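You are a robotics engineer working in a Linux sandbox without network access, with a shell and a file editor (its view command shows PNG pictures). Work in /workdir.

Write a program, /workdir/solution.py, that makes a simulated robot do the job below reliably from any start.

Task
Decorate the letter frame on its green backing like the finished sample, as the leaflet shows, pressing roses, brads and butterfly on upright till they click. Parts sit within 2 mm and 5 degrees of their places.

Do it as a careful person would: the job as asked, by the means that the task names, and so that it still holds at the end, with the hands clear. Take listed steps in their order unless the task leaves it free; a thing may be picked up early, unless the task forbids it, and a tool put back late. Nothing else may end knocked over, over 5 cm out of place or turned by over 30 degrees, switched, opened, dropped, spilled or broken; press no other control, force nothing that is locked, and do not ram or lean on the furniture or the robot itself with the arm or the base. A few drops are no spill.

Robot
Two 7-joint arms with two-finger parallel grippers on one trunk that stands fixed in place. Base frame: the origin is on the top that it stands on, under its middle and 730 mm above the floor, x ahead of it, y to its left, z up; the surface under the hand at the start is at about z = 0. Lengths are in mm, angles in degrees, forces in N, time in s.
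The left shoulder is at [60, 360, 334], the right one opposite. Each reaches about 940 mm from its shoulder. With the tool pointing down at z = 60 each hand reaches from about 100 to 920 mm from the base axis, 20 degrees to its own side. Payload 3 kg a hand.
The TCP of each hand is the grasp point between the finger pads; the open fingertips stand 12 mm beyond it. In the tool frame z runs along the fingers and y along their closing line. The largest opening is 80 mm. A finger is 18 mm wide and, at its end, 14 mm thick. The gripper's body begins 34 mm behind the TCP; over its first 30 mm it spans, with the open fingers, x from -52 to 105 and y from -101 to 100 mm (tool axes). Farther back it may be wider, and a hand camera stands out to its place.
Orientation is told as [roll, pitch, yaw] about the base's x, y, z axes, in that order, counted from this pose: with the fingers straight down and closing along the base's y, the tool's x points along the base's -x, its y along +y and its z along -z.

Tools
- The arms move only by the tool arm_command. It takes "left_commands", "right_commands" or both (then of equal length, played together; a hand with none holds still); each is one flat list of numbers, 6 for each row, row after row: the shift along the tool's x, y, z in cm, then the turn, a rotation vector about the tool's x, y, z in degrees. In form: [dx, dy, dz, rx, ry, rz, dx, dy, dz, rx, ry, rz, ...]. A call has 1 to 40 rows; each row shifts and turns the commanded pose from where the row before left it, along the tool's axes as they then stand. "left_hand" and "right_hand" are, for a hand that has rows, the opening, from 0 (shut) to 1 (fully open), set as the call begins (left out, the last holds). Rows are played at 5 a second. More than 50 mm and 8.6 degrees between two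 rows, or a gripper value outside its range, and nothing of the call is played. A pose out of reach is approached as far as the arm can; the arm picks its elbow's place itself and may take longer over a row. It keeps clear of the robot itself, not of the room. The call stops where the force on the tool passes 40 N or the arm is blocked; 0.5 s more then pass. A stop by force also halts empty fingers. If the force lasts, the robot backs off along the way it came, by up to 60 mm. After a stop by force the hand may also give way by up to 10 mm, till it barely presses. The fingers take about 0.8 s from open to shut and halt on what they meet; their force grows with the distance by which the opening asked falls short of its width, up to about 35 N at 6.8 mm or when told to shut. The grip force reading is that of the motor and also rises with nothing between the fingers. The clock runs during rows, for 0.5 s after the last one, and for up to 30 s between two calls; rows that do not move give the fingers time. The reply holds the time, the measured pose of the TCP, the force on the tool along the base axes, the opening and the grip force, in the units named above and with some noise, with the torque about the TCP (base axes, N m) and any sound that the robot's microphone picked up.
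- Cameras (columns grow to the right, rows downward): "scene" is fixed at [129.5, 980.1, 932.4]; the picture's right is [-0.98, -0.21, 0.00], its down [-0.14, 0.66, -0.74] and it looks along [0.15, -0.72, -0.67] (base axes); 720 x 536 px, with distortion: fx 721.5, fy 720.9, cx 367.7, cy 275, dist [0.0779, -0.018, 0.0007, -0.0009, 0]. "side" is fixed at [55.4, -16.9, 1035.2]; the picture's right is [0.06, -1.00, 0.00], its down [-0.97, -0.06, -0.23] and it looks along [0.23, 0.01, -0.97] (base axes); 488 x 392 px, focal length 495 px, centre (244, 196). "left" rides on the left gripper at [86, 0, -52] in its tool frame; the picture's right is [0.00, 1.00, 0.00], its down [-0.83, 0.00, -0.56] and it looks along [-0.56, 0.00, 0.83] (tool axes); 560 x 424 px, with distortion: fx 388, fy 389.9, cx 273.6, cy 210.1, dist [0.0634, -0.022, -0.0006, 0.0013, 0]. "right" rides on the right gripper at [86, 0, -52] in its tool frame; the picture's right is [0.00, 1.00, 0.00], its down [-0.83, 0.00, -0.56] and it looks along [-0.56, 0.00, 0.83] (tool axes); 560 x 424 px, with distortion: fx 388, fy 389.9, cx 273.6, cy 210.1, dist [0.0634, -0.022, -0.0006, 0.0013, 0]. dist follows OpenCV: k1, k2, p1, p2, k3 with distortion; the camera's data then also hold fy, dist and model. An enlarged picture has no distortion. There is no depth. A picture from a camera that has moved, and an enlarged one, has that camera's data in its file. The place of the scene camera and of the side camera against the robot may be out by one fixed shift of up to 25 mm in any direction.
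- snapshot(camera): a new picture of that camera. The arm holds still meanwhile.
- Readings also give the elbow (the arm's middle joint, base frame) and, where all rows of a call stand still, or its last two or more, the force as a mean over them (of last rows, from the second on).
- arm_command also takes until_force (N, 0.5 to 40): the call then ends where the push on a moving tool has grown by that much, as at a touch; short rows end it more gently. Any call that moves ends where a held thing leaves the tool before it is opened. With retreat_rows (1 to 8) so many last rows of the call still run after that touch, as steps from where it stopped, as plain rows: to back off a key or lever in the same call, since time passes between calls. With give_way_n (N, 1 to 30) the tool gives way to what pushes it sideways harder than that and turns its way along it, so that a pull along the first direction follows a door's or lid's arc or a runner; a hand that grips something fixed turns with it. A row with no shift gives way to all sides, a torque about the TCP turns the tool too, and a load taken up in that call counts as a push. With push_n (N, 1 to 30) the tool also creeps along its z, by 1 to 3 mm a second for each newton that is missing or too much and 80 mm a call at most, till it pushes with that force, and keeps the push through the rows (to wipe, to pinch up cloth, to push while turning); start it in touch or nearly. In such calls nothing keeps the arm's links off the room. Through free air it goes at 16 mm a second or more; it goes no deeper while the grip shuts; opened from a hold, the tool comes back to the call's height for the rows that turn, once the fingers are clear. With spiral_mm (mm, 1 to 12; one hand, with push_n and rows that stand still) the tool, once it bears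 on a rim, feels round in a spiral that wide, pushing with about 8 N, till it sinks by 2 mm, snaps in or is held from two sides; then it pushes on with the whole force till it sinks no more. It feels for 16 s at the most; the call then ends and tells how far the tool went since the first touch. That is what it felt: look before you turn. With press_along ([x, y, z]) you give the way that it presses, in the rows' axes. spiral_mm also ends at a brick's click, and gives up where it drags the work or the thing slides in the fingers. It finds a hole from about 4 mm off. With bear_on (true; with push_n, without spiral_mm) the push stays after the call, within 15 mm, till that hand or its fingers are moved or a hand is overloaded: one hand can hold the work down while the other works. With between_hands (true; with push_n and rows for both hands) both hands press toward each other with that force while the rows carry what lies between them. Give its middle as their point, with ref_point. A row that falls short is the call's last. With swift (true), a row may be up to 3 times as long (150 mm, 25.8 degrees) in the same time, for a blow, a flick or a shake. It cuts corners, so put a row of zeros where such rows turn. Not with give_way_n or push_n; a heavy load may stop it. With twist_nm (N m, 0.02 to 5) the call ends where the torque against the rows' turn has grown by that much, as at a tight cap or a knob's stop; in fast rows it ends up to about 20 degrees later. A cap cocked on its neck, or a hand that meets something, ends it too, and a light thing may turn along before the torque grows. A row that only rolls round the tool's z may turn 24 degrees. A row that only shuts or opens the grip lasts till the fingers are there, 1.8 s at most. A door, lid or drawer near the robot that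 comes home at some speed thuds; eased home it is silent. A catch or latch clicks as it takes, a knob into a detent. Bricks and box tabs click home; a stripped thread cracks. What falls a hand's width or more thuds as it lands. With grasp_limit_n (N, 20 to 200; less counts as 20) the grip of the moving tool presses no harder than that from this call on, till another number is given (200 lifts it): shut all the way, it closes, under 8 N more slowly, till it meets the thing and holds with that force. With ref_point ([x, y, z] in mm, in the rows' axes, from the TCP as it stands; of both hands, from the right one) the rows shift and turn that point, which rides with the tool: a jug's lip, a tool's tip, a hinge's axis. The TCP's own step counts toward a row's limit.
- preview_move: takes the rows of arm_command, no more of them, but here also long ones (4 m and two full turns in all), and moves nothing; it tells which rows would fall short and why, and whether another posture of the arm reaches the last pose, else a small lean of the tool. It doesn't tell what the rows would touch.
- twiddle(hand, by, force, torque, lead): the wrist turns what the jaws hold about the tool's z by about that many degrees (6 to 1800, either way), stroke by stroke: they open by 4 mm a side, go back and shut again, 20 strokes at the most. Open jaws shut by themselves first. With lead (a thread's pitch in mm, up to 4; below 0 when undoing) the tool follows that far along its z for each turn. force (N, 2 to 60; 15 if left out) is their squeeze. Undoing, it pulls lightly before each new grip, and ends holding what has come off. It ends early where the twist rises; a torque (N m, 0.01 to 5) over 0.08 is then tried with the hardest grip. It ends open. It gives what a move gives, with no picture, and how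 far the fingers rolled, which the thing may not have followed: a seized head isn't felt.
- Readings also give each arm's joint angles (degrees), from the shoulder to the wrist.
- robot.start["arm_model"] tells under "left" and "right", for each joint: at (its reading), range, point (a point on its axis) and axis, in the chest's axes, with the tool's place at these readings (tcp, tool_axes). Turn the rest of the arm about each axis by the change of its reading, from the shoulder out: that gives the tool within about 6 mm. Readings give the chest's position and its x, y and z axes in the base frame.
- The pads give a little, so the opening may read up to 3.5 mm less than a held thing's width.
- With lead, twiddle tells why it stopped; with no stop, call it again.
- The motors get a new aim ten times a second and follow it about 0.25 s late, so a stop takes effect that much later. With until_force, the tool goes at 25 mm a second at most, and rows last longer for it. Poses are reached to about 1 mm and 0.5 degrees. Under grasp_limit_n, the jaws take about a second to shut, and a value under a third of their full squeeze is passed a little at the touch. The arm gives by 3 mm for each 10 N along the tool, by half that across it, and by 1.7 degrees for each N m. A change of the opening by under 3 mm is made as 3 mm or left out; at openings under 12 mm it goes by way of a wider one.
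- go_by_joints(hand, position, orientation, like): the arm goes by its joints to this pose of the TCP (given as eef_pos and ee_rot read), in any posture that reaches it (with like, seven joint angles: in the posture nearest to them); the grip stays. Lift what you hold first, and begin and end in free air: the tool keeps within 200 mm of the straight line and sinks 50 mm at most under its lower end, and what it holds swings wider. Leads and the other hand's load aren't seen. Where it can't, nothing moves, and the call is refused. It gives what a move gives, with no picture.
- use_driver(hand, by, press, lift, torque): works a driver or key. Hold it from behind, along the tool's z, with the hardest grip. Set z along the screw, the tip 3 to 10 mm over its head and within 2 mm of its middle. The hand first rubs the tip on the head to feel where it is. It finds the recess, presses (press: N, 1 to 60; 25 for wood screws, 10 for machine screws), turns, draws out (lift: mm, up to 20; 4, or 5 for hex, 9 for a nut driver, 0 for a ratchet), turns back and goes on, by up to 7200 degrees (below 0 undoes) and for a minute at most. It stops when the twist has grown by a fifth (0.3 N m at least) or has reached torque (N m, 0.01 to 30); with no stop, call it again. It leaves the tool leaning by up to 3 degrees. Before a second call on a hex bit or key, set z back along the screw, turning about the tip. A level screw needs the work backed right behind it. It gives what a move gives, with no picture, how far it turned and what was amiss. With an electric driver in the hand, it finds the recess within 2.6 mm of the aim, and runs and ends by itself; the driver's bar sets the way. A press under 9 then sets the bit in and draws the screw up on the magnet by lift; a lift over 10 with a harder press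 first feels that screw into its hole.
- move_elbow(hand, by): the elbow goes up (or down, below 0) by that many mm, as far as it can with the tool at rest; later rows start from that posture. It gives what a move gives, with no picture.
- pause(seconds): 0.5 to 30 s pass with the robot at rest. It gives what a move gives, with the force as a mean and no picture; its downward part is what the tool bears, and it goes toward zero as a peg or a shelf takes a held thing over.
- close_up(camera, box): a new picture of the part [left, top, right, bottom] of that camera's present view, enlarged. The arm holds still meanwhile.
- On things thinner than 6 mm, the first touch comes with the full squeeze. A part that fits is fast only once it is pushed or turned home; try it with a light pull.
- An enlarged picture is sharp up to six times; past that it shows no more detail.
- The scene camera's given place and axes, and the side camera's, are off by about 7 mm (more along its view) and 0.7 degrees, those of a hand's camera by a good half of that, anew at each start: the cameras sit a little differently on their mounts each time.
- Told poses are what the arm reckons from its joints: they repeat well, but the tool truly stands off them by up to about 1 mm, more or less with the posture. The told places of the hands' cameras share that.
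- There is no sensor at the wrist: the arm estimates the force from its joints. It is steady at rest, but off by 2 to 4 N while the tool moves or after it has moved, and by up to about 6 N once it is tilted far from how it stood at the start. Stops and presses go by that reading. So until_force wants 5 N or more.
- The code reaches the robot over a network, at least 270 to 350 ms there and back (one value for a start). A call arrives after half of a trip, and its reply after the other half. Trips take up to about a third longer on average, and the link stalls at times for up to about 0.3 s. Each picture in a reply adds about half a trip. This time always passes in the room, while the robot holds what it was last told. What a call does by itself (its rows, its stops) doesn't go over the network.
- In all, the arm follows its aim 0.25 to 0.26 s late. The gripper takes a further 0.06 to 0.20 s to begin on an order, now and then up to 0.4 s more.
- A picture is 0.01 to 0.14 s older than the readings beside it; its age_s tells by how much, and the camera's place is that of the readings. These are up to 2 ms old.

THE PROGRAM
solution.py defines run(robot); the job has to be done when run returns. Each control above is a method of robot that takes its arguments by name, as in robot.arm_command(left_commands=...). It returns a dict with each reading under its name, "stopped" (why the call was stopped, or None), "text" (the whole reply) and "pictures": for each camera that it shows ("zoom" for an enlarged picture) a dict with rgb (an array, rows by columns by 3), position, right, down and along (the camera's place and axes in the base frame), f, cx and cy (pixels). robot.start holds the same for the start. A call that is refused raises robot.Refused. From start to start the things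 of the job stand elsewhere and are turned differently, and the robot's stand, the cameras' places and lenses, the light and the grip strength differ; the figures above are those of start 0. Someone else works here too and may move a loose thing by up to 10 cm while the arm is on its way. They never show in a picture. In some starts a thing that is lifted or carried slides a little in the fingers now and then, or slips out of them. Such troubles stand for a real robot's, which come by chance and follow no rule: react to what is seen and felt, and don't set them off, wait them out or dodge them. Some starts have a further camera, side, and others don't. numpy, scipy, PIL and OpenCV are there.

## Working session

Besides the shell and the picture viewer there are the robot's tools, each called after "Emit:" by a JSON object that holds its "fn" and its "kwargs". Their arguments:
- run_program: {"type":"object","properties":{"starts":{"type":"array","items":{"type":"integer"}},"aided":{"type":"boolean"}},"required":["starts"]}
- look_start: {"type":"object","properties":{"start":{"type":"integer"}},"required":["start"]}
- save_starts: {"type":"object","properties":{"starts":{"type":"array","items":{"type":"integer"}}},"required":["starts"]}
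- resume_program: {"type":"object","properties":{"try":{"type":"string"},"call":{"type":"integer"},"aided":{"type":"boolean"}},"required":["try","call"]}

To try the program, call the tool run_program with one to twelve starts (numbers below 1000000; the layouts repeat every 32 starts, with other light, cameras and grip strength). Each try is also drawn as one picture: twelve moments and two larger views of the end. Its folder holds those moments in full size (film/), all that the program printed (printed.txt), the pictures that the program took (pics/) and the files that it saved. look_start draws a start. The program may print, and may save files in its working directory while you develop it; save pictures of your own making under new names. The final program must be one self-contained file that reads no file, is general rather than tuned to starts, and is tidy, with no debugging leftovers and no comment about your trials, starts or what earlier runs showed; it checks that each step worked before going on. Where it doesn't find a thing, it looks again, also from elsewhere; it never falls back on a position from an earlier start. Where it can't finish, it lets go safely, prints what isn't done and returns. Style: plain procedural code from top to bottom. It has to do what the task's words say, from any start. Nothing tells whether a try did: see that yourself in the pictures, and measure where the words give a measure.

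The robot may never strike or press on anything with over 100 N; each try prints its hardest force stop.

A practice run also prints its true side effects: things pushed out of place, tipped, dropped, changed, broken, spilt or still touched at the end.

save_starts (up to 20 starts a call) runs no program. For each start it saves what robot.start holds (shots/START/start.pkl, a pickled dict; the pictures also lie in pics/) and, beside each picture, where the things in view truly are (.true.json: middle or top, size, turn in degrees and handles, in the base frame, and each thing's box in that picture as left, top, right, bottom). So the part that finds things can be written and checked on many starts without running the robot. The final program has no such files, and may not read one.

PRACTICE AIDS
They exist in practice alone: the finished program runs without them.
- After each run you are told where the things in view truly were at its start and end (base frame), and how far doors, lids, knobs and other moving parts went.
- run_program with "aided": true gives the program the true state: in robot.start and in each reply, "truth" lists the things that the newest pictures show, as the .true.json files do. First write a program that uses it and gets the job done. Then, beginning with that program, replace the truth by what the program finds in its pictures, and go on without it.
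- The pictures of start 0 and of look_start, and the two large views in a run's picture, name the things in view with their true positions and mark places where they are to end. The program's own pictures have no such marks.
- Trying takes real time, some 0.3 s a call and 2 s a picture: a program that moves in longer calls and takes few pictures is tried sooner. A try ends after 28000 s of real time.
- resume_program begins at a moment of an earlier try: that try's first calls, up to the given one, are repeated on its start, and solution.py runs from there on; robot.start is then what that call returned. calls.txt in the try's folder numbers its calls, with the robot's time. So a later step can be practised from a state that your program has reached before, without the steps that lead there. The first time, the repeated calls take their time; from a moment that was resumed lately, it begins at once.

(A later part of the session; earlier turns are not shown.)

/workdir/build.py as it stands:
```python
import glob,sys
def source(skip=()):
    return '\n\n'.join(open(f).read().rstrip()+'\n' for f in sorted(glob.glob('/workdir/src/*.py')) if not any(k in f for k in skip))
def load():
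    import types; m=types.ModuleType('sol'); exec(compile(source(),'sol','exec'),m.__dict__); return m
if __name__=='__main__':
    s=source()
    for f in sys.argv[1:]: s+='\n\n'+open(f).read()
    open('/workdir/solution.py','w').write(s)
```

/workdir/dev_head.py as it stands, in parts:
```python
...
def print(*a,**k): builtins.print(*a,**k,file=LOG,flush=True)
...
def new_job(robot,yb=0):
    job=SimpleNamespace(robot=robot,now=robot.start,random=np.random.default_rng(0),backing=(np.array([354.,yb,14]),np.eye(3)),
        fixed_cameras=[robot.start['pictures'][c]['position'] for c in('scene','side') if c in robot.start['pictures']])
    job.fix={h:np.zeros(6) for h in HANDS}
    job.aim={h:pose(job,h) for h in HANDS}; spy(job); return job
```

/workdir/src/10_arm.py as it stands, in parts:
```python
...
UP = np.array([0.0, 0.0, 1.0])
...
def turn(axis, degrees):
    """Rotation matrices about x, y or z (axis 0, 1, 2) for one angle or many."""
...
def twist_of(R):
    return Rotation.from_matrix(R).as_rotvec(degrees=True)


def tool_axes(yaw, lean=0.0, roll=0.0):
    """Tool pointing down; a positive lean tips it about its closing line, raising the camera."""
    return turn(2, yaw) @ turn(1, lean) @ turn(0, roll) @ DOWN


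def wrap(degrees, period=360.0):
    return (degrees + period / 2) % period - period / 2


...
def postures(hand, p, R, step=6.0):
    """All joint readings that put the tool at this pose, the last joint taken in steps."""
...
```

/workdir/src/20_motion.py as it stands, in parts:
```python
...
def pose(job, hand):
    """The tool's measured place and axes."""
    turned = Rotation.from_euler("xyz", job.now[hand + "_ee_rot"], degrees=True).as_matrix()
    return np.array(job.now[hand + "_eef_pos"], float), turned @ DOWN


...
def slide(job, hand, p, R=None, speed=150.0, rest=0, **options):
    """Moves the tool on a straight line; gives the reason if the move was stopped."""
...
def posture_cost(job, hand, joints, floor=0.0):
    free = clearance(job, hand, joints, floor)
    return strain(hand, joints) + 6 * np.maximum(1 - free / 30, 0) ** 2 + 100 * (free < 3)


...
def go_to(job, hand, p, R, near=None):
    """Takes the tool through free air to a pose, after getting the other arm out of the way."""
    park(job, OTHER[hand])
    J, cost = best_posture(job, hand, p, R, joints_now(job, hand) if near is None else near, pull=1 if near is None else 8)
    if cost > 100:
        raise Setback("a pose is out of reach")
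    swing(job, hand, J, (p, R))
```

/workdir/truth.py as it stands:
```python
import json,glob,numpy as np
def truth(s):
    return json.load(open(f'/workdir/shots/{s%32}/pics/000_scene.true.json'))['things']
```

```bash
cd /workdir && grep -B2 -A1 -E 'Trying|FAIL' runs/009_start34/log.txt | cut -c1-190 | sed 's/F\[[^]]*\] o[0-9./]* //' | head -50; sed -n 1,22p runs/009_start34/log.txt | cut -c1-170| sed 's/F\[[^]]*\] o[0-9./]* //'; grep -n -i -m5 refus runs/009_start34/calls.txt; head -12 runs/009_start34/calls.txt | cut -c1-250
```

```text
  [54] t81.7 go_ r [400.3,-458.3,88.0] [-0.1,0.0,-0.2] J[-14,2,-2,164,0,14,-16] 
  [56] t84.1 go_ r [252.5,-477.6,118.5] [0.1,27.8,-30.1] J[-17,-13,-16,168,-5,52,3] 
FAIL teal frame rose [ 208. -452.   15.] no viewpoint can be reached
  [58] t87.3 go_ r [411.0,-420.7,120.0] [-0.3,28.0,-0.1] J[-23,6,14,145,-7,57,-3] 
--
  [72] t109.7 go_ r [424.7,-354.8,105.8] [-23.3,7.8,41.0] J[25,0,-23,160,-66,25,22] 
  [73] t112.1 go_ r [408.6,-363.7,105.6] [-22.4,-1.3,63.7] J[62,5,-72,157,-120,1,48] 
Trying another viewpoint: the arm refused a move: it found no way there; nothing moved
Trying another viewpoint: the arm refused a move: it found no way there; nothing moved
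  [76] t115.3 go_ r [474.6,-324.4,118.7] [-14.8,-10.8,49.5] J[31,5,-35,160,-48,-3,-3] 
  [77] t117.9 go_ r [487.9,-385.8,120.5] [-11.8,-16.0,33.0] J[-1,5,0,162,10,-7,-42] 
  [78] t120.8 go_ r [379.7,-433.8,97.9] [-8.9,-11.5,15.2] J[-44,5,50,164,88,-11,-97] 
Trying another viewpoint: the arm refused a move: it found no way there; nothing moved
FAIL leaf collar [ 265. -351.   10.] no viewpoint can be reached
  [80] t123.2 go_ r [570.8,-257.1,238.5] [15.8,-26.6,23.1] J[-24,-3,33,141,53,29,-62] 
--
  [82] t126.7 go_ r [510.7,-264.3,569.7] [0.0,-0.1,12.1] J[11,-15,1,100,0,95,0] 
  [83] t130.1 go_ l [207.6,-285.8,114.5] [0.0,28.2,-0.1] J[52,43,24,92,12,57,63] 
FAIL teal frame rose [ 155. -286.   10.] no viewpoint can be reached
  [85] t132.8 go_ l [326.1,-271.4,119.4] [0.1,28.2,-0.1] J[46,49,20,80,10,67,57] 
--
  [109] t174.2 go_ l [176.8,25.6,115.3] [-0.1,28.2,-89.8] J[28,9,45,145,-16,57,-3] 
  [111] t177.2 go_ l [247.0,106.7,71.0] [3.8,18.0,-115.9] J[-25,18,76,161,-65,40,-6] 
Trying another viewpoint: the arm refused a move: it found no way there; nothing moved
Trying another viewpoint: the arm refused a move: it found no way there; nothing moved
Trying another viewpoint: the arm refused a move: it found no way there; nothing moved
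FAIL steel letter brad [177.  77.  12.] no viewpoint can be reached
  [115] t180.3 go_ l [259.6,53.4,115.5] [0.0,28.2,-59.8] J[2,14,54,142,-15,59,9] 
Trying another viewpoint: the arm refused a move: it found no way there; nothing moved
  [118] t183.4 go_ l [317.7,115.5,71.3] [7.0,16.1,-13.9] J[-38,38,71,148,-50,52,63] 
Trying another viewpoint: the arm refused a move: it found no way there; nothing moved
Trying another viewpoint: the arm refused a move: it found no way there; nothing moved
FAIL steel letter brad [234.  98.  12.] no viewpoint can be reached
  [121] t185.5 go_ l [391.9,145.9,92.6] [17.7,16.8,-8.3] J[-25,26,59,139,-36,58,52] 
--
  [124] t190.5 go_ l [281.7,152.7,185.8] [-0.2,0.0,0.1] J[-3,-44,57,169,49,51,9] 
  [126] t192.9 go_ l [184.2,153.7,108.9] [-0.1,28.1,-60.2] J[15,-11,48,165,10,51,-9] 
FAIL brass letter brad [159. 198.   6.] no viewpoint can be reached
  [128] t195.3 go_ l [263.3,242.3,110.5] [0.2,28.1,-29.9] J[13,-9,19,167,4,50,-3] 
FAIL bronze butterfly [218. 268.   7.] no viewpoint can be reached
  [130] t197.4 go_ l [308.6,298.1,110.1] [-0.2,27.9,0.1] J[-10,-6,22,163,10,51,3] 
  [1] t2.2 go_ r [511.1,-263.9,569.7] [0.0,0.0,12.2] J[11,-15,1,100,0,95,0] 
  [2] t4.3 go_ l [419.3,186.3,358.2] [12.5,11.3,-45.9] J[28,-23,4,138,-14,73,-10] 
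  [3] t6.4 go_ l [309.6,338.2,339.2] [0.1,33.9,-89.9] J[25,-50,3,161,-28,86,-57] 
  [5] t8.8 go_ l [310.0,147.8,339.0] [0.0,33.9,-89.9] J[31,-24,19,140,-14,88,-39] 
  [7] t11.3 go_ l [309.8,-42.9,338.5] [0.3,33.9,-90.0] J[36,7,30,108,-17,97,-21] 
  [9] t13.4 go_ l [337.0,-159.3,225.7] [-0.2,30.3,-110.3] J[45,30,28,95,-31,86,-27] 
  [11] t16.1 go_ l [337.4,-94.4,127.7] [0.1,-0.3,-49.9] J[40,17,18,131,-10,33,16] 
  [13] t18.6 go_ l [397.7,-93.2,146.4] [0.0,30.0,25.2] J[20,26,28,117,21,52,57] 
  [15] t20.8 go_ l [312.4,-121.3,115.5] [0.2,0.0,9.9] J[43,21,19,128,-12,33,81] 
  [17] t23.4 go_ l [330.5,-97.1,115.5] [-0.2,0.1,-35.1] J[38,19,21,131,-12,32,33] 
  [18] t25.5 go_ l [347.1,-71.6,115.3] [0.1,-0.2,-80.2] J[34,18,21,134,-12,30,-15] 
  [20] t29.3 go_ l [511.0,264.0,569.2] [-0.1,0.0,-12.1] J[12,-15,0,100,0,95,0] 
  [21] t31.4 go_ r [309.7,-37.5,338.8] [-0.2,33.9,89.8] J[46,-6,14,123,-15,92,-27] 
  [23] t33.7 go_ r [309.8,-218.0,339.2] [-0.1,33.8,90.2] J[30,-34,14,150,-18,87,-45] 
  [25] t35.8 go_ r [309.7,-398.6,338.8] [-0.1,33.8,90.0] J[11,-56,4,165,-30,80,-69] 
  [27] t38.6 go_ r [346.6,-260.3,282.2] [4.0,13.4,32.2] J[21,-32,-2,155,0,71,-12] 
  [28] t40.9 go_ r [391.1,-145.2,226.3] [-0.3,29.9,-40.2] J[33,-9,-10,146,28,61,45] 
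  [30] t43.3 go_ r [329.8,-122.5,127.5] [0.0,0.1,20.1] J[40,-6,2,164,0,23,21] 
  [32] t45.9 go_ r [349.7,-66.1,146.1] [0.2,29.9,95.2] J[57,8,-5,138,-22,59,-27] 
  [34] t48.3 go_ r [346.7,-155.8,115.0] [-0.1,-0.3,80.1] J[34,-5,1,165,1,19,-45] 
  [36] t50.9 go_ r [331.1,-130.6,115.7] [0.0,-0.3,35.0] J[32,-4,8,164,2,20,4] 
  [37] t53.0 go_ r [312.0,-106.4,115.3] [-0.1,0.1,-10.0] J[24,-4,23,164,5,20,52] 
1 2.2 s go_by_joints
2 4.3 s go_by_joints
3 6.4 s go_by_joints
4 6.7 s close_up
5 8.8 s go_by_joints
6 9.1 s close_up
7 11.3 s go_by_joints
8 11.6 s close_up
9 13.4 s go_by_joints
10 13.7 s close_up
11 16.1 s go_by_joints
12 16.4 s close_up
```

```bash
cd /workdir && cat run4.py; cut -c1-420 runs/007_start11/log.txt | grep -v '^  \[' | head -24
```

```text
def prev(job,h,p,R):
    p0,R0=job.aim[h]
    row=list(R0.T@(np.array(p)-p0)/10)+list(twist_of(R0.T@R))
    return job.robot.preview_move(**{h+'_commands':[float(v) for v in row]})['text'].replace('\n',' / ')
def run(robot):
    s=int(os.getcwd().split('start')[-1])%32
    job=new_job(robot,__import__('json').load(open('/workdir/yb.json'))[s])
    go_to(job,'left',np.array([400,-150,120.]),tool_axes(-90))
    for p in ([300,-300,100],[260,-345,100],[229,-345,100],[229,-345,21],[200,-300,21],[160,-200,21],[160,-100,21],[130,0,21],[100,-100,21]):
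        for yaw in (-90,-135,0):
            J,c=best_posture(job,'left',np.array(p,float),tool_axes(yaw),joints_now(job,'left'))
            print(p,yaw,None if J is None else (J.round().astype(int).tolist(),clearance(job,'left',J).round()),prev(job,'left',p,tool_axes(yaw)))
    for p,yaw in (([229,-345,101],-135),([229,-345,101],-90),([260,-345,101],-135)):
        try: go_to(job,'left',np.array(p,float),tool_axes(yaw))
        except Setback as e: print('SETBACK',e)
    for p,yaw,lean in (([229,-345,101],-150,-15),([214,-464,101],120,-15),([214,-464,101],30,0),([214,-464,101],-150,0),([160,-425,101],180,-15)):
        try:
            go_to(job,'right',np.array(p,float),tool_axes(yaw,lean)); print(clearance(job,'right',joints_now(job,'right')),prev(job,'right',p-UP*80,tool_axes(yaw,lean)))
            slide(job,'right',p-UP*45); slide(job,'right',np.array(p,float))
        except Setback as e: print('SETBACK',e,best_posture(job,'right',np.array(p,float),tool_axes(yaw,lean),joints_now(job,'right')))
[300, -300, 100] -90 ([53, 46, 21, 89, -20, 49, -9], array([58.])) every row is in reach
[300, -300, 100] -135 ([48, 47, 27, 89, -25, 50, -51], array([75.])) every row is in reach
[300, -300, 100] 0 ([53, 46, 21, 89, -20, 49, 81], array([58.])) every row is in reach
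[260, -345, 100] -90 ([55, 53, 26, 79, -26, 55, -3], array([38.])) left hand would fall short: row 1 (row 1: the arm would meet the robot's body; short by 6.0 mm and 0.0 degrees; no clear posture reaches the last pose from here; it does with the tool turned by [0.0, 15.0, 0.0] degrees about the base axes)
[260, -345, 100] -135 ([59, 51, 20, 79, -19, 54, -51], array([33.])) every row is in reach
[260, -345, 100] 0 ([55, 53, 26, 79, -26, 55, 87], array([36.])) every row is in reach
[229, -345, 100] -90 ([60, 50, 21, 82, -20, 52, -3], array([7.])) left hand would fall short: row 1 (row 1: the arm would meet the robot's body; short by 45.0 mm and 0.0 degrees; no clear posture reaches the last pose from here; it does with the tool turned by [0.0, 15.0, 0.0] degrees about the base axes)
[229, -345, 100] -135 ([56, 51, 27, 81, -26, 54, -45], array([41.])) every row is in reach
[229, -345, 100] 0 ([60, 50, 21, 82, -20, 52, 87], array([5.])) left hand would fall short: row 1 (row 1: the arm would meet the other arm; short by 32.0 mm and 11.0 degrees; no clear posture reaches the last pose from here; it does with the tool turned by [-11.0, 11.0, 0.0] degrees about the base axes)
[229, -345, 21] -90 ([63, 58, 18, 79, -21, 47, -3], array([-0.])) left hand would fall short: row 1 (row 1: the arm would meet the robot's body; short by 48.0 mm and 0.0 degrees; no clear posture reaches the last pose from here)
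[229, -345, 21] -135 ([59, 59, 23, 78, -27, 48, -45], array([38.])) every row is in reach
[229, -345, 21] 0 ([63, 58, 18, 79, -21, 47, 87], array([-3.])) left hand would fall short: row 1 (row 1: the arm would meet the robot's body; short by 43.0 mm and 14.0 degrees; no clear posture reaches the last pose from here)
[200, -300, 21] -90 ([59, 51, 21, 94, -26, 40, 3], array([-6.])) left hand would fall short: row 1 (row 1: the arm would meet the robot's body; short by 49.0 mm and 0.0 degrees; no clear posture reaches the last pose from here)
[200, -300, 21] -135 ([55, 52, 26, 94, -31, 41, -39], array([11.])) left hand would fall short: row 1 (row 1: the arm would meet the robot's body; short by 7.0 mm and 1.0 degrees; no clear posture reaches the last pose from here; it does with the tool turned by [11.0, 11.0, 0.0] degrees about the base axes)
[200, -300, 21] 0 ([67, 49, 12, 95, -15, 38, 87], array([-6.])) left hand would fall short: row 1 (row 1: the arm would meet the robot's body; short by 35.0 mm and 11.0 degrees; no clear posture reaches the last pose from here)
[160, -200, 21] -90 ([57, 38, 20, 120, -28, 27, 9], array([32.])) every row is in reach
[160, -200, 21] -135 ([54, 39, 24, 119, -33, 28, -33], array([41.])) every row is in reach
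[160, -200, 21] 0 ([57, 38, 20, 120, -28, 27, 99], array([32.])) left hand would fall short: row 1 (row 1: the arm would meet the robot's body; short by 4.0 mm and 1.0 degrees; no clear posture reaches the last pose from here; it does with the tool turned by [-15.0, 0.0, 0.0] degrees about the base axes)
[160, -100, 21] -90 ([56, 28, 17, 139, -29, 16, 9], array([41.])) every row is in reach
[160, -100, 21] -135 ([45, 30, 26, 138, -42, 19, -27], array([9.])) every row is in reach
[160, -100, 21] 0 ([56, 28, 17, 139, -29, 16, 99], array([41.])) every row is in reach
[130, 0, 21] -90 ([75, 19, 2, 159, -11, 3, -3], array([-25.])) left hand would fall short: row 1 (row 1: the arm would meet the robot's body; short by 7.0 mm and 0.0 degrees; no clear posture reaches the last pose from here; it does with the tool turned by [0.0, 15.0, 0.0] degrees about the base axes)
[130, 0, 21] -135 ([35, 24, 30, 153, -64, 13, -9], array([-1.])) every row is in reach
[130, 0, 21] 0 ([78, 18, 0, 159, -3, 3, 81], array([-24.])) left hand would fall short: row 1 (row 1: the arm would meet the robot's body; short by 14.0 mm and 4.0 degrees; no clear posture reaches the last pose from here; it does with the tool turned by [-11.0, 11.0, 0.0] degrees about the base axes)
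```

```bash
cd /workdir && cat > run7.py <<'E'
import re
def probe(job,h,az,z,R,r0=290,r1=85,via=None):
    p0,R0=job.aim[h]; c=np.array([60,-360.,0]); d=np.array([np.cos(np.radians(az)),np.sin(np.radians(az)),0]); a=c+d*r0+UP*z
    rows=[list(R0.T@(a-p0)/10)+list(twist_of(R0.T@R))]; n=39; st=(r0-r1)/n
    rows+=[list(R.T@(-d*st)/10)+[0,0,0]]*n
    t=job.robot.preview_move(**{h+'_commands':[float(v) for r in rows for v in r]})['text']
    m=re.search(r'row (\d+): ([^;]*);( short by [^;)]*)?',t)
    return (round(r0-(int(m.group(1))-1)*st),m.group(2)[:45],m.group(3)) if m else t[:200],t
def run(robot):
    job=new_job(robot,-96); out=[]
    go_to(job,'left',np.array([380,-200,120.]),tool_axes(-90)); first=True
    for az in (45,0):
        for z in (18,90):
            for rel,leans in ((0,(0,25,45)),(180,(0,-25)),(90,(0,)),(45,(0,45)),(135,(0,-25))):
                for lean in leans:
                    yaw=wrap(az+rel+90)-90
                    if yaw>60: yaw=wrap(az-rel+90)-90
                    r,t=probe(job,'left',az,z,tool_axes(yaw,lean),r0=290 if rel!=90 else 300); print('L',az,z,rel,lean,r)
                    if first: print(t[:700]); first=False
    for az,yaw in ((0,150),(0,-150),(-35,145),(-35,-175),(45,-135),(45,170)):
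        p=np.array([60,-360.,100])+turn(2,az)@[230,0,0]
        J=postures('right',p,tool_axes(yaw,-15)); J=J[J[:,5]<10]
        if not len(J): print('none',az,yaw); continue
        try: go_to(job,'right',p,tool_axes(yaw,-15),J[np.argmin(posture_cost(job,'right',J))])
        except Setback as e: print('SETBACK',az,yaw,e); continue
        for lean in (0,-12,-25):
            print('R',az,yaw,lean,probe(job,'right',az,18,tool_axes(yaw,lean),r0=220)[0])
E
python3 build.py dev_head.py run7.py
```

```text
(no output)
```

Emit:
{"fn": "run_program", "kwargs": {"starts": [11]}}

```text
start 11: the program ran to its end; ended at 30 s after 49 calls; force stops 0; side effects: none; picture: runs/010_start11/film.png
truly, at the start (base frame, mm): crackled frame middle [379.0, 170.0, 17.0], turned 178.0 degrees; dotted letter middle [418.0, -270.0, 13.0], turned -98.0 degrees; curled swirl middle [469.0, -344.0, 11.0], turned 95.0 degrees; long swirl middle [423.0, -471.0, 9.0], turned 28.0 degrees; leaf collar middle [310.0, -272.0, 10.0], turned -90.0 degrees; leaf collar middle [311.0, -357.0, 10.0], turned -65.0 degrees; cream frame rose middle [398.0, -383.0, 16.0], turned 133.0 degrees; pink frame rose middle [214.0, -464.0, 16.0], turned -64.0 degrees; teal frame rose middle [229.0, -345.0, 15.0], turned -136.0 degrees; teal frame rose middle [156.0, -122.0, 10.0], turned -149.0 degrees; teal frame rose middle [156.0, -232.0, 10.0], turned 155.0 degrees; bronze butterfly middle [217.0, 71.0, 13.0], turned 145.0 degrees; brass letter brad middle [197.0, -59.0, 12.0], turned -74.0 degrees; steel letter brad middle [342.0, 26.0, 12.0], turned 105.0 degrees; steel letter brad middle [58.0, -53.0, 6.0], turned -176.0 degrees; pearl brad middle [164.0, 269.0,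 8.0], turned -150.0 degrees
truly, at the end (base frame, mm): crackled frame middle [379.0, 170.0, 17.0], turned 178.0 degrees; dotted letter middle [418.0, -270.0, 13.0], turned -98.0 degrees; curled swirl middle [469.0, -344.0, 11.0], turned 95.0 degrees; long swirl middle [423.0, -471.0, 9.0], turned 28.0 degrees; leaf collar middle [310.0, -272.0, 10.0], turned -90.0 degrees; leaf collar middle [311.0, -357.0, 10.0], turned -65.0 degrees; cream frame rose middle [398.0, -383.0, 16.0], turned 133.0 degrees; pink frame rose middle [214.0, -464.0, 16.0], turned -64.0 degrees; teal frame rose middle [229.0, -345.0, 15.0], turned -136.0 degrees; teal frame rose middle [156.0, -122.0, 10.0], turned -149.0 degrees; teal frame rose middle [156.0, -232.0, 10.0], turned 155.0 degrees; bronze butterfly middle [217.0, 71.0, 13.0], turned 145.0 degrees; brass letter brad middle [197.0, -59.0, 12.0], turned -74.0 degrees; steel letter brad middle [342.0, 26.0, 12.0], turned 105.0 degrees; steel letter brad middle [58.0, -53.0, 6.0], turned -176.0 degrees; pearl brad middle [164.0, 269.0, 8.0], turned -150.0 degrees
```

```bash
cd /workdir && cut -c1-720 $(ls -td runs/* | head -1)/log.txt | sed 's/F\[[^]]*\] o[0-9./]* //; s/the arm would meet //; s/ degrees//; s/ short by//' | grep -v 'go_ l' | awk '!/^  \[/ || 1' | head -90
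```

```text
  [1] t2.2 go_ r [511.1,-263.7,568.9] [-0.2,0.0,11.9] J[11,-15,1,100,0,95,0] 
L 45 18 0 0 (211, "the robot's body", ' 4.0 mm and 0.0')
left hand would fall short: row 16, 17, 18, 19, 20, 21, 22, 23, 24, 25, 26, 27, 28, 29, 30, 31, 32, 33, 34, 35, 36, 37, 38, 39, 40 (row 16: the robot's body; 4.0 mm and 0.0; no clear posture reaches the last pose from here)
L 45 18 0 25 (169, "the robot's body", ' 7.0 mm and 0.0')
L 45 18 0 45 (132, "the robot's body", ' 5.0 mm and 0.0')
L 45 18 180 0 (153, "the robot's body", ' 5.0 mm and 0.0')
L 45 18 180 -25 (127, "the robot's body", ' 7.0 mm and 0.0')
L 45 18 90 0 (201, "the robot's body", ' 5.0 mm and 0.0')
L 45 18 45 0 (174, "the robot's body", ' 4.0 mm and 0.0')
L 45 18 45 45 (127, "the robot's body", ' 7.0 mm and 0.0')
L 45 18 135 0 (174, "the robot's body", ' 3.0 mm and 0.0')
L 45 18 135 -25 (143, "the robot's body", ' 3.0 mm and 0.0')
L 45 90 0 0 (201, "the robot's body", ' 8.0 mm and 0.0')
L 45 90 0 25 (138, 'the other arm', ' 5.0 mm and 0.0')
L 45 90 0 45 (106, "the robot's body", ' 5.0 mm and 0.0')
L 45 90 180 0 (153, "the robot's body", ' 5.0 mm and 0.0')
L 45 90 180 -25 (122, "the robot's body", ' 6.0 mm and 0.0')
L 45 90 90 0 (201, "the robot's body", ' 5.0 mm and 0.0')
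L 45 90 45 0 (164, "the robot's body", ' 7.0 mm and 0.0')
L 45 90 45 45 (143, "the robot's body", ' 6.0 mm and 0.0')
L 45 90 135 0 (164, "the robot's body", ' 7.0 mm and 0.0')
L 45 90 135 -25 (143, "the robot's body", ' 7.0 mm and 0.0')
L 0 18 0 0 (206, "the robot's body", ' 7.0 mm and 0.0')
L 0 18 0 25 (290, 'the arm is stretched', ' 24.0 mm and 11.0')
L 0 18 0 45 (290, 'the arm is stretched', ' 73.0 mm and 37.0')
L 0 18 180 0 (148, "the robot's body", ' 7.0 mm and 0.0')
L 0 18 180 -25 (290, 'the arm is stretched', ' 13.0 mm and 6.0')
L 0 18 90 0 (195, "the robot's body", ' 8.0 mm and 0.0')
L 0 18 45 0 (190, 'the other arm', ' 5.0 mm and 0.0')
L 0 18 45 45 (127, "the robot's body", ' 7.0 mm and 0.0')
L 0 18 135 0 (169, "the robot's body", ' 3.0 mm and 0.0')
L 0 18 135 -25 (290, 'the arm is stretched', ' 50.0 mm and 35.0')
L 0 90 0 0 (201, 'the other arm', ' 5.0 mm and 0.0')
L 0 90 0 25 (290, 'the arm is stretched', ' 12.0 mm and 6.0')
L 0 90 0 45 (290, 'the arm is stretched', ' 60.0 mm and 36.0')
L 0 90 180 0 (153, "the robot's body", ' 5.0 mm and 0.0')
L 0 90 180 -25 (290, 'the arm is stretched', ' 6.0 mm and 3.0')
L 0 90 90 0 (195, "the robot's body", ' 8.0 mm and 0.0')
L 0 90 45 0 (201, 'the other arm', ' 8.0 mm and 0.0')
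L 0 90 45 45 (143, "the robot's body", ' 5.0 mm and 0.0')
L 0 90 135 0 (164, 'the other arm', ' 3.0 mm and 0.0')
L 0 90 135 -25 (290, 'the arm is stretched', ' 40.0 mm and 33.0')
none 0 150
none 0 -150
none -35 145
none -35 -175
none 45 -135
  [44] t24.0 go_ r [638.1,-282.8,472.0] [-42.6,-6.3,35.0] J[21,-7,-3,115,-46,61,4] 
  [45] t26.1 go_ r [622.0,-137.0,315.3] [-54.4,11.9,88.5] J[22,1,1,130,-92,26,8] 
  [46] t28.6 go_ r [222.2,-197.3,99.6] [-0.1,-14.8,169.8] J[43,14,-15,150,-154,-31,15] 
R 45 170 0 (182, "the robot's body", ' 3.0 mm and 0.0')
R 45 170 -12 (168, "the robot's body", ' 6.0 mm and 0.0')
R 45 170 -25 (158, "the robot's body", ' 5.0 mm and 0.0')
```

```bash
cd /workdir
python3 -c "
from truth import *
for s in range(32):
    o=[]
    for t in truth(s):
        c=np.array(t['centre'][:2])
        for b in ([60,360],[60,-360]):
            d=c-b; r=np.hypot(*d)
            if r<172: o.append(f\"{t['name'][:10]} {'L' if b[1]>0 else 'R'} r{r:.0f} az{np.degrees(np.arctan2(d[1]*-np.sign(b[1]),d[0])):.0f} t{t['tilt']}\")
        if np.hypot(*c)<150: o.append(f\"{t['name'][:10]} POLE {c} t{t['tilt']}\")
    if o: print(s,'; '.join(o))
"
```

```text
0 curled swi R r135 az1 t11; teal frame R r142 az47 t0
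1 curled swi R r119 az-33 t25; teal frame R r120 az6 t0; teal frame R r144 az46 t64
2 teal frame R r120 az38 t62
3 cream fram R r147 az36 t0; pink frame R r163 az8 t0; pearl brad POLE [128. -38.] t98
4 bronze but L r159 az42 t0
5 bronze but L r154 az5 t0
6 leaf colla R r167 az-10 t0; teal frame R r162 az52 t64; teal frame R r171 az19 t0; bronze but L r162 az41 t0
7 pink frame R r132 az41 t0; bronze but L r149 az-36 t0; steel lett L r159 az25 t0
8 pink frame R r164 az29 t0; teal frame R r158 az-44 t0
9 bronze but L r143 az34 t0
10 leaf colla R r151 az26 t0
11 teal frame R r170 az5 t0; teal frame R r160 az53 t62; steel lett POLE [ 58. -53.] t0; pearl brad L r138 az41 t0
12 pink frame R r128 az14 t0
13 curled swi R r139 az45 t11; pink frame R r115 az-34 t0; pearl brad POLE [147.  10.] t137
15 curled swi R r131 az36 t25; teal frame R r136 az-45 t0
16 pink frame R r157 az11 t0; bronze but L r126 az13 t0
17 pink frame R r154 az-14 t0; teal frame R r130 az25 t0; steel lett L r154 az17 t24
18 teal frame R r136 az18 t0; bronze but L r166 az20 t0; steel lett L r124 az40 t0
19 bronze but L r167 az53 t2
20 bronze but L r167 az-24 t0; steel lett L r122 az-36 t0
21 bronze but L r137 az7 t0
22 teal frame R r152 az14 t0; teal frame R r127 az-9 t0; steel lett L r130 az41 t0
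23 cream fram R r146 az49 t38; teal frame R r133 az-14 t0; bronze but L r151 az28 t0
24 leaf colla R r138 az6 t0; bronze but L r134 az30 t0; steel lett POLE [140.  -9.] t180
25 pink frame R r135 az-42 t0; pearl brad L r163 az34 t0
26 leaf colla R r148 az33 t5; bronze but L r132 az-24 t0; steel lett L r144 az6 t0
27 bronze but L r145 az-14 t0
28 leaf colla R r169 az18 t0; bronze but L r142 az10 t0
29 teal frame R r129 az28 t0
30 teal frame R r172 az38 t0; bronze but L r163 az-7 t0; steel lett L r136 az-33 t0
31 pink frame R r160 az-37 t0; teal frame R r152 az24 t0; teal frame R r155 az-18 t0; pearl brad POLE [129.   9.] t98
```

```bash
cd /workdir && cat > run7.py <<'E'
import re
def probe(job,h,c,az,z,R,r0,r1):
    p0,R0=job.aim[h]; c=np.array([*c,0.]); d=np.array([np.cos(np.radians(az)),np.sin(np.radians(az)),0]); a=c+d*r0+UP*z
    rows=[list(R0.T@(a-p0)/10)+list(twist_of(R0.T@R))]; n=39; st=(r0-r1)/n
    rows+=[list(R.T@(-d*st)/10)+[0,0,0]]*n
    t=job.robot.preview_move(**{h+'_commands':[float(v) for r in rows for v in r]})['text']
    m=re.search(r'row (\d+): ([^;]*); short by ([\d.]*) mm and ([\d.]*)',t)
    return f"{r0-(int(m.group(1))-1)*st+float(m.group(3)):.0f}{m.group(2)[-4:]}{'' if float(m.group(4))==0 else '/'+m.group(4)}{'!' if m.group(1)=='1' else ''}" if m else t[:20]
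def run(robot):
    job=new_job(robot,-216)
    for az in (-40,0,40):
        p=np.array([60,-360.,90])+turn(2,az)@[210,0,0]
        try: go_to(job,'right',p,tool_axes(az,45))
        except Setback as e: print('SETBACK',az,e); continue
        for lean,z in ((35,16),(45,16),(55,24),(65,32),(80,45),(45,60)):
            print('az',az,'lean',lean,'z',z,[ (rel,probe(job,'right',(60,-360),az,z,tool_axes(az+rel,lean),205,88)) for rel in (-60,-40,-20,0,20,40,60)])
    for r,z in ((190,70),(170,70),(155,70),(145,60),(140,50)):
        try: go_to(job,'right',np.array([60,-360.,z])+turn(2,-20)@[r,0,0],tool_axes(-20,45))
        except Setback as e: print('SETBACK',r,z,e)
    slide(job,'right',np.array([300,-400.,120]))
    go_to(job,'right',np.array([220,-100.,90]),tool_axes(-20,45))
    for az in (0,-25,-45,-70):
        for lean,z in ((0,16),(25,16),(45,16),(60,28)):
            print('POLE az',az,'lean',lean,[ (rel,probe(job,'right',(0,0),az,z,tool_axes(az+rel,lean),235,40)) for rel in (-40,-20,0,20,40)])
    go_to(job,'left',np.array([400,330.,80]),tool_axes(0))
    for lean in (0,20,35,45,55,65,-20,-30):
        slide(job,'left',np.array([400,330.,50]),tool_axes(0,lean),opening=20,rest=2)
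        z=max(12*np.cos(np.radians(lean))+9*np.sin(np.radians(abs(lean))),52*np.sin(np.radians(lean))-40*np.cos(np.radians(lean)),-86*np.sin(np.radians(lean))-52*np.cos(np.radians(lean))+20)
        slide(job,'left',np.array([400,330.,z+4]),speed=60,rest=1); slide(job,'left',np.array([400,330.,z-12]),speed=6,until_force=6); print('touch',lean,round(z,1),pose(job,'left')[0])
        slide(job,'left',pose(job,'left')[0]+UP*30)
E
python3 build.py dev_head.py run7.py; python3 -c "
from truth import *
print([(t['name'][:8],t['centre']) for t in truth(14) if t['centre'][1]>100])"
```

```text
[('crackled', [369.0, 111.0, 17.0])]
```

Emit:
{"fn": "run_program", "kwargs": {"starts": [14]}}

```text
start 14: the program ran to its end; ended at 167 s after 251 calls; force stops 0; side effects: none; picture: runs/011_start14/film.png
truly, at the start (base frame, mm): crackled frame middle [369.0, 111.0, 17.0], turned 97.0 degrees; dotted letter middle [418.0, -370.0, 13.0], turned -98.0 degrees; curled swirl middle [401.0, -456.0, 11.0], turned -74.0 degrees; long swirl middle [363.0, -532.0, 11.0], turned 93.0 degrees; leaf collar middle [466.0, -561.0, 10.0], turned -91.0 degrees; leaf collar middle [311.0, -457.0, 10.0], turned -65.0 degrees; cream frame rose middle [200.0, -512.0, 16.0], turned -77.0 degrees; pink frame rose middle [196.0, -242.0, 16.0], turned 35.0 degrees; teal frame rose middle [233.0, -408.0, 15.0], turned 73.0 degrees; teal frame rose middle [295.0, -579.0, 9.0], turned -170.0 degrees; teal frame rose middle [199.0, -157.0, 15.0], turned 104.0 degrees; bronze butterfly middle [160.0, 84.0, 8.0], turned 179.0 degrees; brass letter brad middle [488.0, -272.0, 12.0], turned 45.0 degrees; steel letter brad middle [210.0, 26.0, 12.0], turned -40.0 degrees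; steel letter brad middle [269.0, -60.0, 12.0], turned 13.0 degrees; pearl brad middle [347.0, -93.0, 14.0], turned -87.0 degrees
truly, at the end (base frame, mm): crackled frame middle [369.0, 111.0, 17.0], turned 97.0 degrees; dotted letter middle [418.0, -370.0, 13.0], turned -98.0 degrees; curled swirl middle [401.0, -456.0, 11.0], turned -74.0 degrees; long swirl middle [363.0, -532.0, 11.0], turned 93.0 degrees; leaf collar middle [466.0, -561.0, 10.0], turned -91.0 degrees; leaf collar middle [311.0, -457.0, 10.0], turned -65.0 degrees; cream frame rose middle [200.0, -512.0, 16.0], turned -77.0 degrees; pink frame rose middle [196.0, -242.0, 16.0], turned 35.0 degrees; teal frame rose middle [233.0, -408.0, 15.0], turned 73.0 degrees; teal frame rose middle [295.0, -579.0, 9.0], turned -170.0 degrees; teal frame rose middle [199.0, -157.0, 15.0], turned 104.0 degrees; bronze butterfly middle [160.0, 84.0, 8.0], turned 179.0 degrees; brass letter brad middle [488.0, -272.0, 12.0], turned 45.0 degrees; steel letter brad middle [210.0, 26.0, 12.0], turned -40.0 degrees; steel letter brad middle [269.0, -60.0, 12.0], turned 13.0 degrees; pearl brad middle [347.0, -93.0, 14.0], turned -87.0 degrees
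```

```bash
cd /workdir && cut -c1-300 $(ls -td runs/* | head -1)/log.txt | sed "s/'//g; s/(\(-\?[0-9]*\), /\1:/g; s/),//g" | grep -v 'go_ l' | grep -v -E 'arm l.*\] $' | cut -c1-250
```

```text
  [2] t5.5 go_ r [220.9,-494.7,89.8] [0.2,45.2,-39.9] F[-0.1,1.1,0.9] o80.0/0.0 J[-4,5,-35,159,4,62,-3] 
az -40 lean 35 z 16 [-60:151body -40:141body -20:148body 0:147body 20:146body 40:139body 60:161body)]
az -40 lean 45 z 16 [-60:145body -40:128body -20:131body 0:129body 20:132body 40:127body 60:156body)]
az -40 lean 55 z 24 [-60:140body -40:119body -20:113body 0:112body 20:114body 40:127body 60:148body)]
az -40 lean 65 z 32 [-60:149body -40:135body -20:117body 0:106body 20:123body 40:140body 60:151body)]
az -40 lean 80 z 45 [-60:148body -40:134body -20:115body 0:106body 20:121body 40:139body 60:151body)]
az -40 lean 45 z 60 [-60:149body -40:133body -20:116body 0:every row is in reac 20:123der) 40:139body 60:156der))]
  [45] t24.0 go_ r [269.6,-360.1,90.0] [-0.3,45.0,-0.3] F[0.1,0.7,0.3] o80.0/0.0 J[35,5,-34,159,3,62,-2] 
az 0 lean 35 z 16 [-60:157body -40:146body -20:152body 0:153body 20:152body 40:143body 60:166body)]
az 0 lean 45 z 16 [-60:150body -40:134body -20:137body 0:134body 20:137body 40:132body 60:160body)]
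az 0 lean 55 z 24 [-60:146body -40:125body -20:118body 0:117body 20:119body 40:131body 60:152body)]
az 0 lean 65 z 32 [-60:154body -40:141body -20:123body 0:110body 20:127body 40:145body 60:156body)]
az 0 lean 80 z 45 [-60:154body -40:139body -20:121body 0:111body 20:126body 40:144body 60:156body)]
az 0 lean 45 z 60 [-60:155body -40:139body -20:122body 0:118der) 20:127der) 40:144body 60:160body)]
  [88] t42.0 go_ r [294.6,-239.4,113.4] [2.6,40.7,23.5] F[0.5,-0.1,-0.7] o80.0/0.0 J[18,3,7,153,4,65,0] 
  [89] t43.8 go_ r [221.2,-225.3,90.0] [-0.1,45.0,40.0] F[1.6,1.2,-0.5] o80.0/0.0 J[4,5,35,159,-4,62,3] 
az 40 lean 35 z 16 [-60:164body -40:148body -20:155body 0:155body 20:155body 40:148body 60:166body)]
az 40 lean 45 z 16 [-60:157body -40:136body -20:140body 0:137body 20:140body 40:136body 60:159body)]
az 40 lean 55 z 24 [-60:150body -40:131body -20:122body 0:120body 20:122body 40:133body 60:151body)]
az 40 lean 65 z 32 [-60:158body -40:145body -20:127body 0:112body 20:129body 40:147body 60:159body)]
az 40 lean 80 z 45 [-60:158body -40:145body -20:126body 0:112body 20:127body 40:145body 60:158body)]
az 40 lean 45 z 60 [-60:159body -40:144body -20:127der) 0:118der) 20:128body 40:145body 60:159body)]
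  [132] t62.5 go_ r [238.6,-425.5,69.6] [0.3,44.9,-20.0] F[0.5,0.9,0.5] o80.0/0.3 J[4,7,-22,162,4,56,-3] 
  [133] t63.8 go_ r [219.5,-418.3,70.2] [0.3,44.9,-19.9] F[-0.2,0.5,-0.1] o80.0/0.0 J[11,5,-30,166,4,55,-3] 
  [134] t65.1 go_ r [205.6,-413.4,69.9] [0.3,44.9,-19.9] F[0.2,0.8,0.2] o80.0/0.0 J[23,4,-41,168,4,54,-3] 
SETBACK 145 60 no free way for the arm
SETBACK 140 50 no free way for the arm
  [135] t67.7 arm r [299.5,-400.0,119.8] [0.2,44.9,-19.9] F[-0.1,0.3,0.0] o80.0/0.2 J[25,3,-37,154,7,69,1] 
  [136] t70.7 go_ r [219.8,-99.8,89.6] [-0.2,45.0,-20.0] F[0.7,0.5,0.3] o80.0/0.0 J[13,8,28,157,46,52,21] 
POLE az 0 lean 0 [-40:90body -20:127body 0:143body 20:127body 40:83body)]
POLE az 0 lean 25 [-40:77body -20:90body 0:87body 20:90body 40:77body)]
POLE az 0 lean 45 [-40:70body -20:51body 0:46body 20:51body 40:71body)]
POLE az 0 lean 60 [-40:89body -20:70body 0:51body 20:71body 40:89body)]
POLE az -25 lean 0 [-40:112body -20:135body 0:142body 20:127body 40:83body)]
POLE az -25 lean 25 [-40:77body -20:87body 0:94body 20:95body 40:77body)]
POLE az -25 lean 45 [-40:70body -20:50body 0:47body 20:51body 40:71body)]
POLE az -25 lean 60 [-40:89body -20:70body 0:51body 20:70body 40:89body)]
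POLE az -45 lean 0 [-40:115body -20:130body 0:142body 20:135body 40:135body)]
POLE az -45 lean 25 [-40:77body -20:88body 0:96body 20:88body 40:77body)]
POLE az -45 lean 45 [-40:259body/14.0! -20:243body/3.0! 0:47body 20:51body 40:71body)]
POLE az -45 lean 60 [-40:261body/16.0! -20:245body/4.0! 0:51body 20:70body 40:89body)]
POLE az -70 lean 0 [-40:352der)/57.0! -20:352der)/48.0! 0:350der)/38.0! 20:349der)/31.0! 40:336der)/23.0!)]
POLE az -70 lean 25 [-40:339body/48.0! -20:351der)/42.0! 0:343der)/29.0! 20:335der)/18.0! 40:327der)/11.0!)]
POLE az -70 lean 45 [-40:357der)/55.0! -20:346der)/39.0! 0:335der)/25.0! 20:325body/13.0! 40:317body/4.0!)]
POLE az -70 lean 60 [-40:356der)/57.0! -20:344der)/40.0! 0:331body/25.0! 20:323body/15.0! 40:316body/8.0!)]
  [217] t104.5 go_ r [511.3,-264.5,569.5] [-0.1,-0.1,12.0] F[-0.7,0.6,1.1] o80.0/0.2 J[11,-15,1,100,0,95,0] 
  [220] t110.8 arm l [400.2,330.3,50.5] [-0.3,-0.1,-0.2] F[-2.2,0.7,-2.2] o19.7/0.1 J[6,10,0,165,3,5,2] {left_hand: 0.25}
  [222] t114.6 arm l [400.7,329.9,12.5] [-0.2,0.0,-0.2] F[-1.0,-0.7,1.3] o19.7/0.2 J[5,19,1,162,4,-2,2] {until_force: 6} stopped in row 6 (left hand): the force on the tool changed by as much as was asked; the commanded pose now lies on the rows line
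touch 0 12.0 [400.7 329.9  12.5]
  [224] t117.5 arm l [399.9,329.8,50.4] [0.2,20.1,0.5] F[-2.3,-0.4,-2.3] o19.7/0.0 J[6,13,-1,152,3,35,2] {left_hand: 0.25}
  [226] t121.3 arm l [399.4,329.9,14.6] [0.2,20.0,0.5] F[-2.1,-0.5,-1.1] o19.7/0.0 J[6,20,-1,151,4,30,2] {until_force: 6} stopped in row 6 (left hand): the force on the tool changed by as much as was asked; the commanded pose now lies on the rows lin
touch 20 14.4 [399.4 329.9  14.6]
  [228] t124.1 arm l [400.2,330.1,50.3] [0.1,34.8,-0.2] F[-4.3,0.2,-2.7] o19.7/0.0 J[5,19,-1,142,3,54,1] {left_hand: 0.25}
  [230] t127.9 arm l [400.3,330.1,15.3] [0.1,35.0,-0.2] F[-2.8,-0.4,-0.5] o19.7/0.0 J[5,25,-1,140,3,50,1] {until_force: 6} stopped in row 6 (left hand): the force on the tool changed by as much as was asked; the commanded pose now lies on the rows li
touch 35 15.0 [400.3 330.1  15.3]
  [232] t130.7 arm l [400.3,329.9,49.8] [-0.2,44.8,0.1] F[-4.7,-0.3,-3.0] o19.7/0.0 J[5,25,-1,134,4,66,1] {left_hand: 0.25}
  [234] t134.6 arm l [399.9,330.0,15.0] [-0.2,44.8,0.1] F[-3.8,0.7,-1.7] o19.7/0.1 J[5,30,-1,132,4,62,1] {until_force: 6} stopped in row 6 (left hand): the force on the tool changed by as much as was asked; the commanded pose now lies on the rows lin
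touch 45 14.8 [399.9 330.   15. ]
  [236] t137.4 arm l [400.1,329.7,49.7] [0.0,55.1,-0.2] F[-4.7,1.4,-4.1] o19.7/0.0 J[4,31,-1,126,3,78,1] {left_hand: 0.25}
  [238] t141.8 arm l [400.0,330.1,16.7] [0.0,54.9,-0.2] F[-4.3,-0.3,-2.3] o19.7/0.1 J[4,36,-1,124,3,75,1] {until_force: 6} stopped in row 9 (left hand): the force on the tool changed by as much as was asked; the commanded pose now lies on the rows li
touch 55 19.7 [400.  330.1  16.7]
  [240] t144.8 arm l [400.0,329.9,49.9] [-0.1,65.3,-0.4] F[-4.2,1.7,-4.4] o19.7/0.0 J[4,38,-1,118,3,90,1] {left_hand: 0.25}
  [242] t148.7 arm l [399.9,329.7,28.5] [-0.1,65.2,-0.3] F[-4.5,1.0,-3.7] o19.7/0.0 J[4,41,-1,117,3,88,1] {until_force: 6} stopped in row 8 (left hand): the force on the tool changed by as much as was asked; the commanded pose now lies on the rows li
touch 65 30.2 [399.9 329.7  28.5]
  [244] t153.2 arm l [400.2,329.6,49.7] [0.2,-19.8,0.2] F[-2.0,-0.9,-0.8] o19.7/0.0 J[16,19,-8,172,1,-30,8] {left_hand: 0.25}
  [245] t154.5 arm l [400.0,329.5,35.3] [0.2,-19.7,0.2] F[-0.8,-1.5,0.5] o19.7/0.0 J[15,23,-8,171,0,-33,8]  left hand out of reach, approached as far as the arm can: row 2 (row 2: joint 6 at its end (1 is at the shoulder); short by 7.0 mm and 0.0 deg
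  [246] t158.9 arm l [402.3,329.4,22.5] [0.5,-18.6,0.1] F[-0.9,-0.8,0.2] o19.7/0.0 J[11,26,-3,169,3,-33,6] {until_force: 6} left hand out of reach, approached as far as the arm can: row 18 (row 18: joint 6 at its end (1 is at the shoulder); short by 
touch -20 14.4 [402.3 329.4  22.5]
  [248] t161.3 arm l [403.4,329.1,52.4] [0.4,-21.6,0.1] F[-0.9,-0.2,-0.5] o19.7/0.1 J[18,20,-10,172,0,-33,9] {left_hand: 0.25} left hand out of reach, approached as far as the arm can: row 2 (row 2: joint 4, 6 at its end (1 is at the shoulder); short
  [249] t162.4 arm l [403.3,329.3,49.2] [0.4,-21.6,0.2] F[-2.0,-0.4,-0.9] o19.7/0.1 J[18,20,-10,172,0,-33,9]  left hand out of reach, approached as far as the arm can: row 1 (row 1: joint 4, 6 at its end (1 is at the shoulder); short by 6.0 mm and 0.
  [250] t165.6 arm l [404.0,328.9,39.9] [0.7,-20.5,0.1] F[-1.5,-0.5,-0.6] o19.7/0.1 J[14,22,-6,171,3,-33,6] {until_force: 6} left hand out of reach, approached as far as the arm can: row 12 (row 12: joint 6 at its end (1 is at the shoulder); short by
touch -30 18.0 [404.  328.9  39.9]
```

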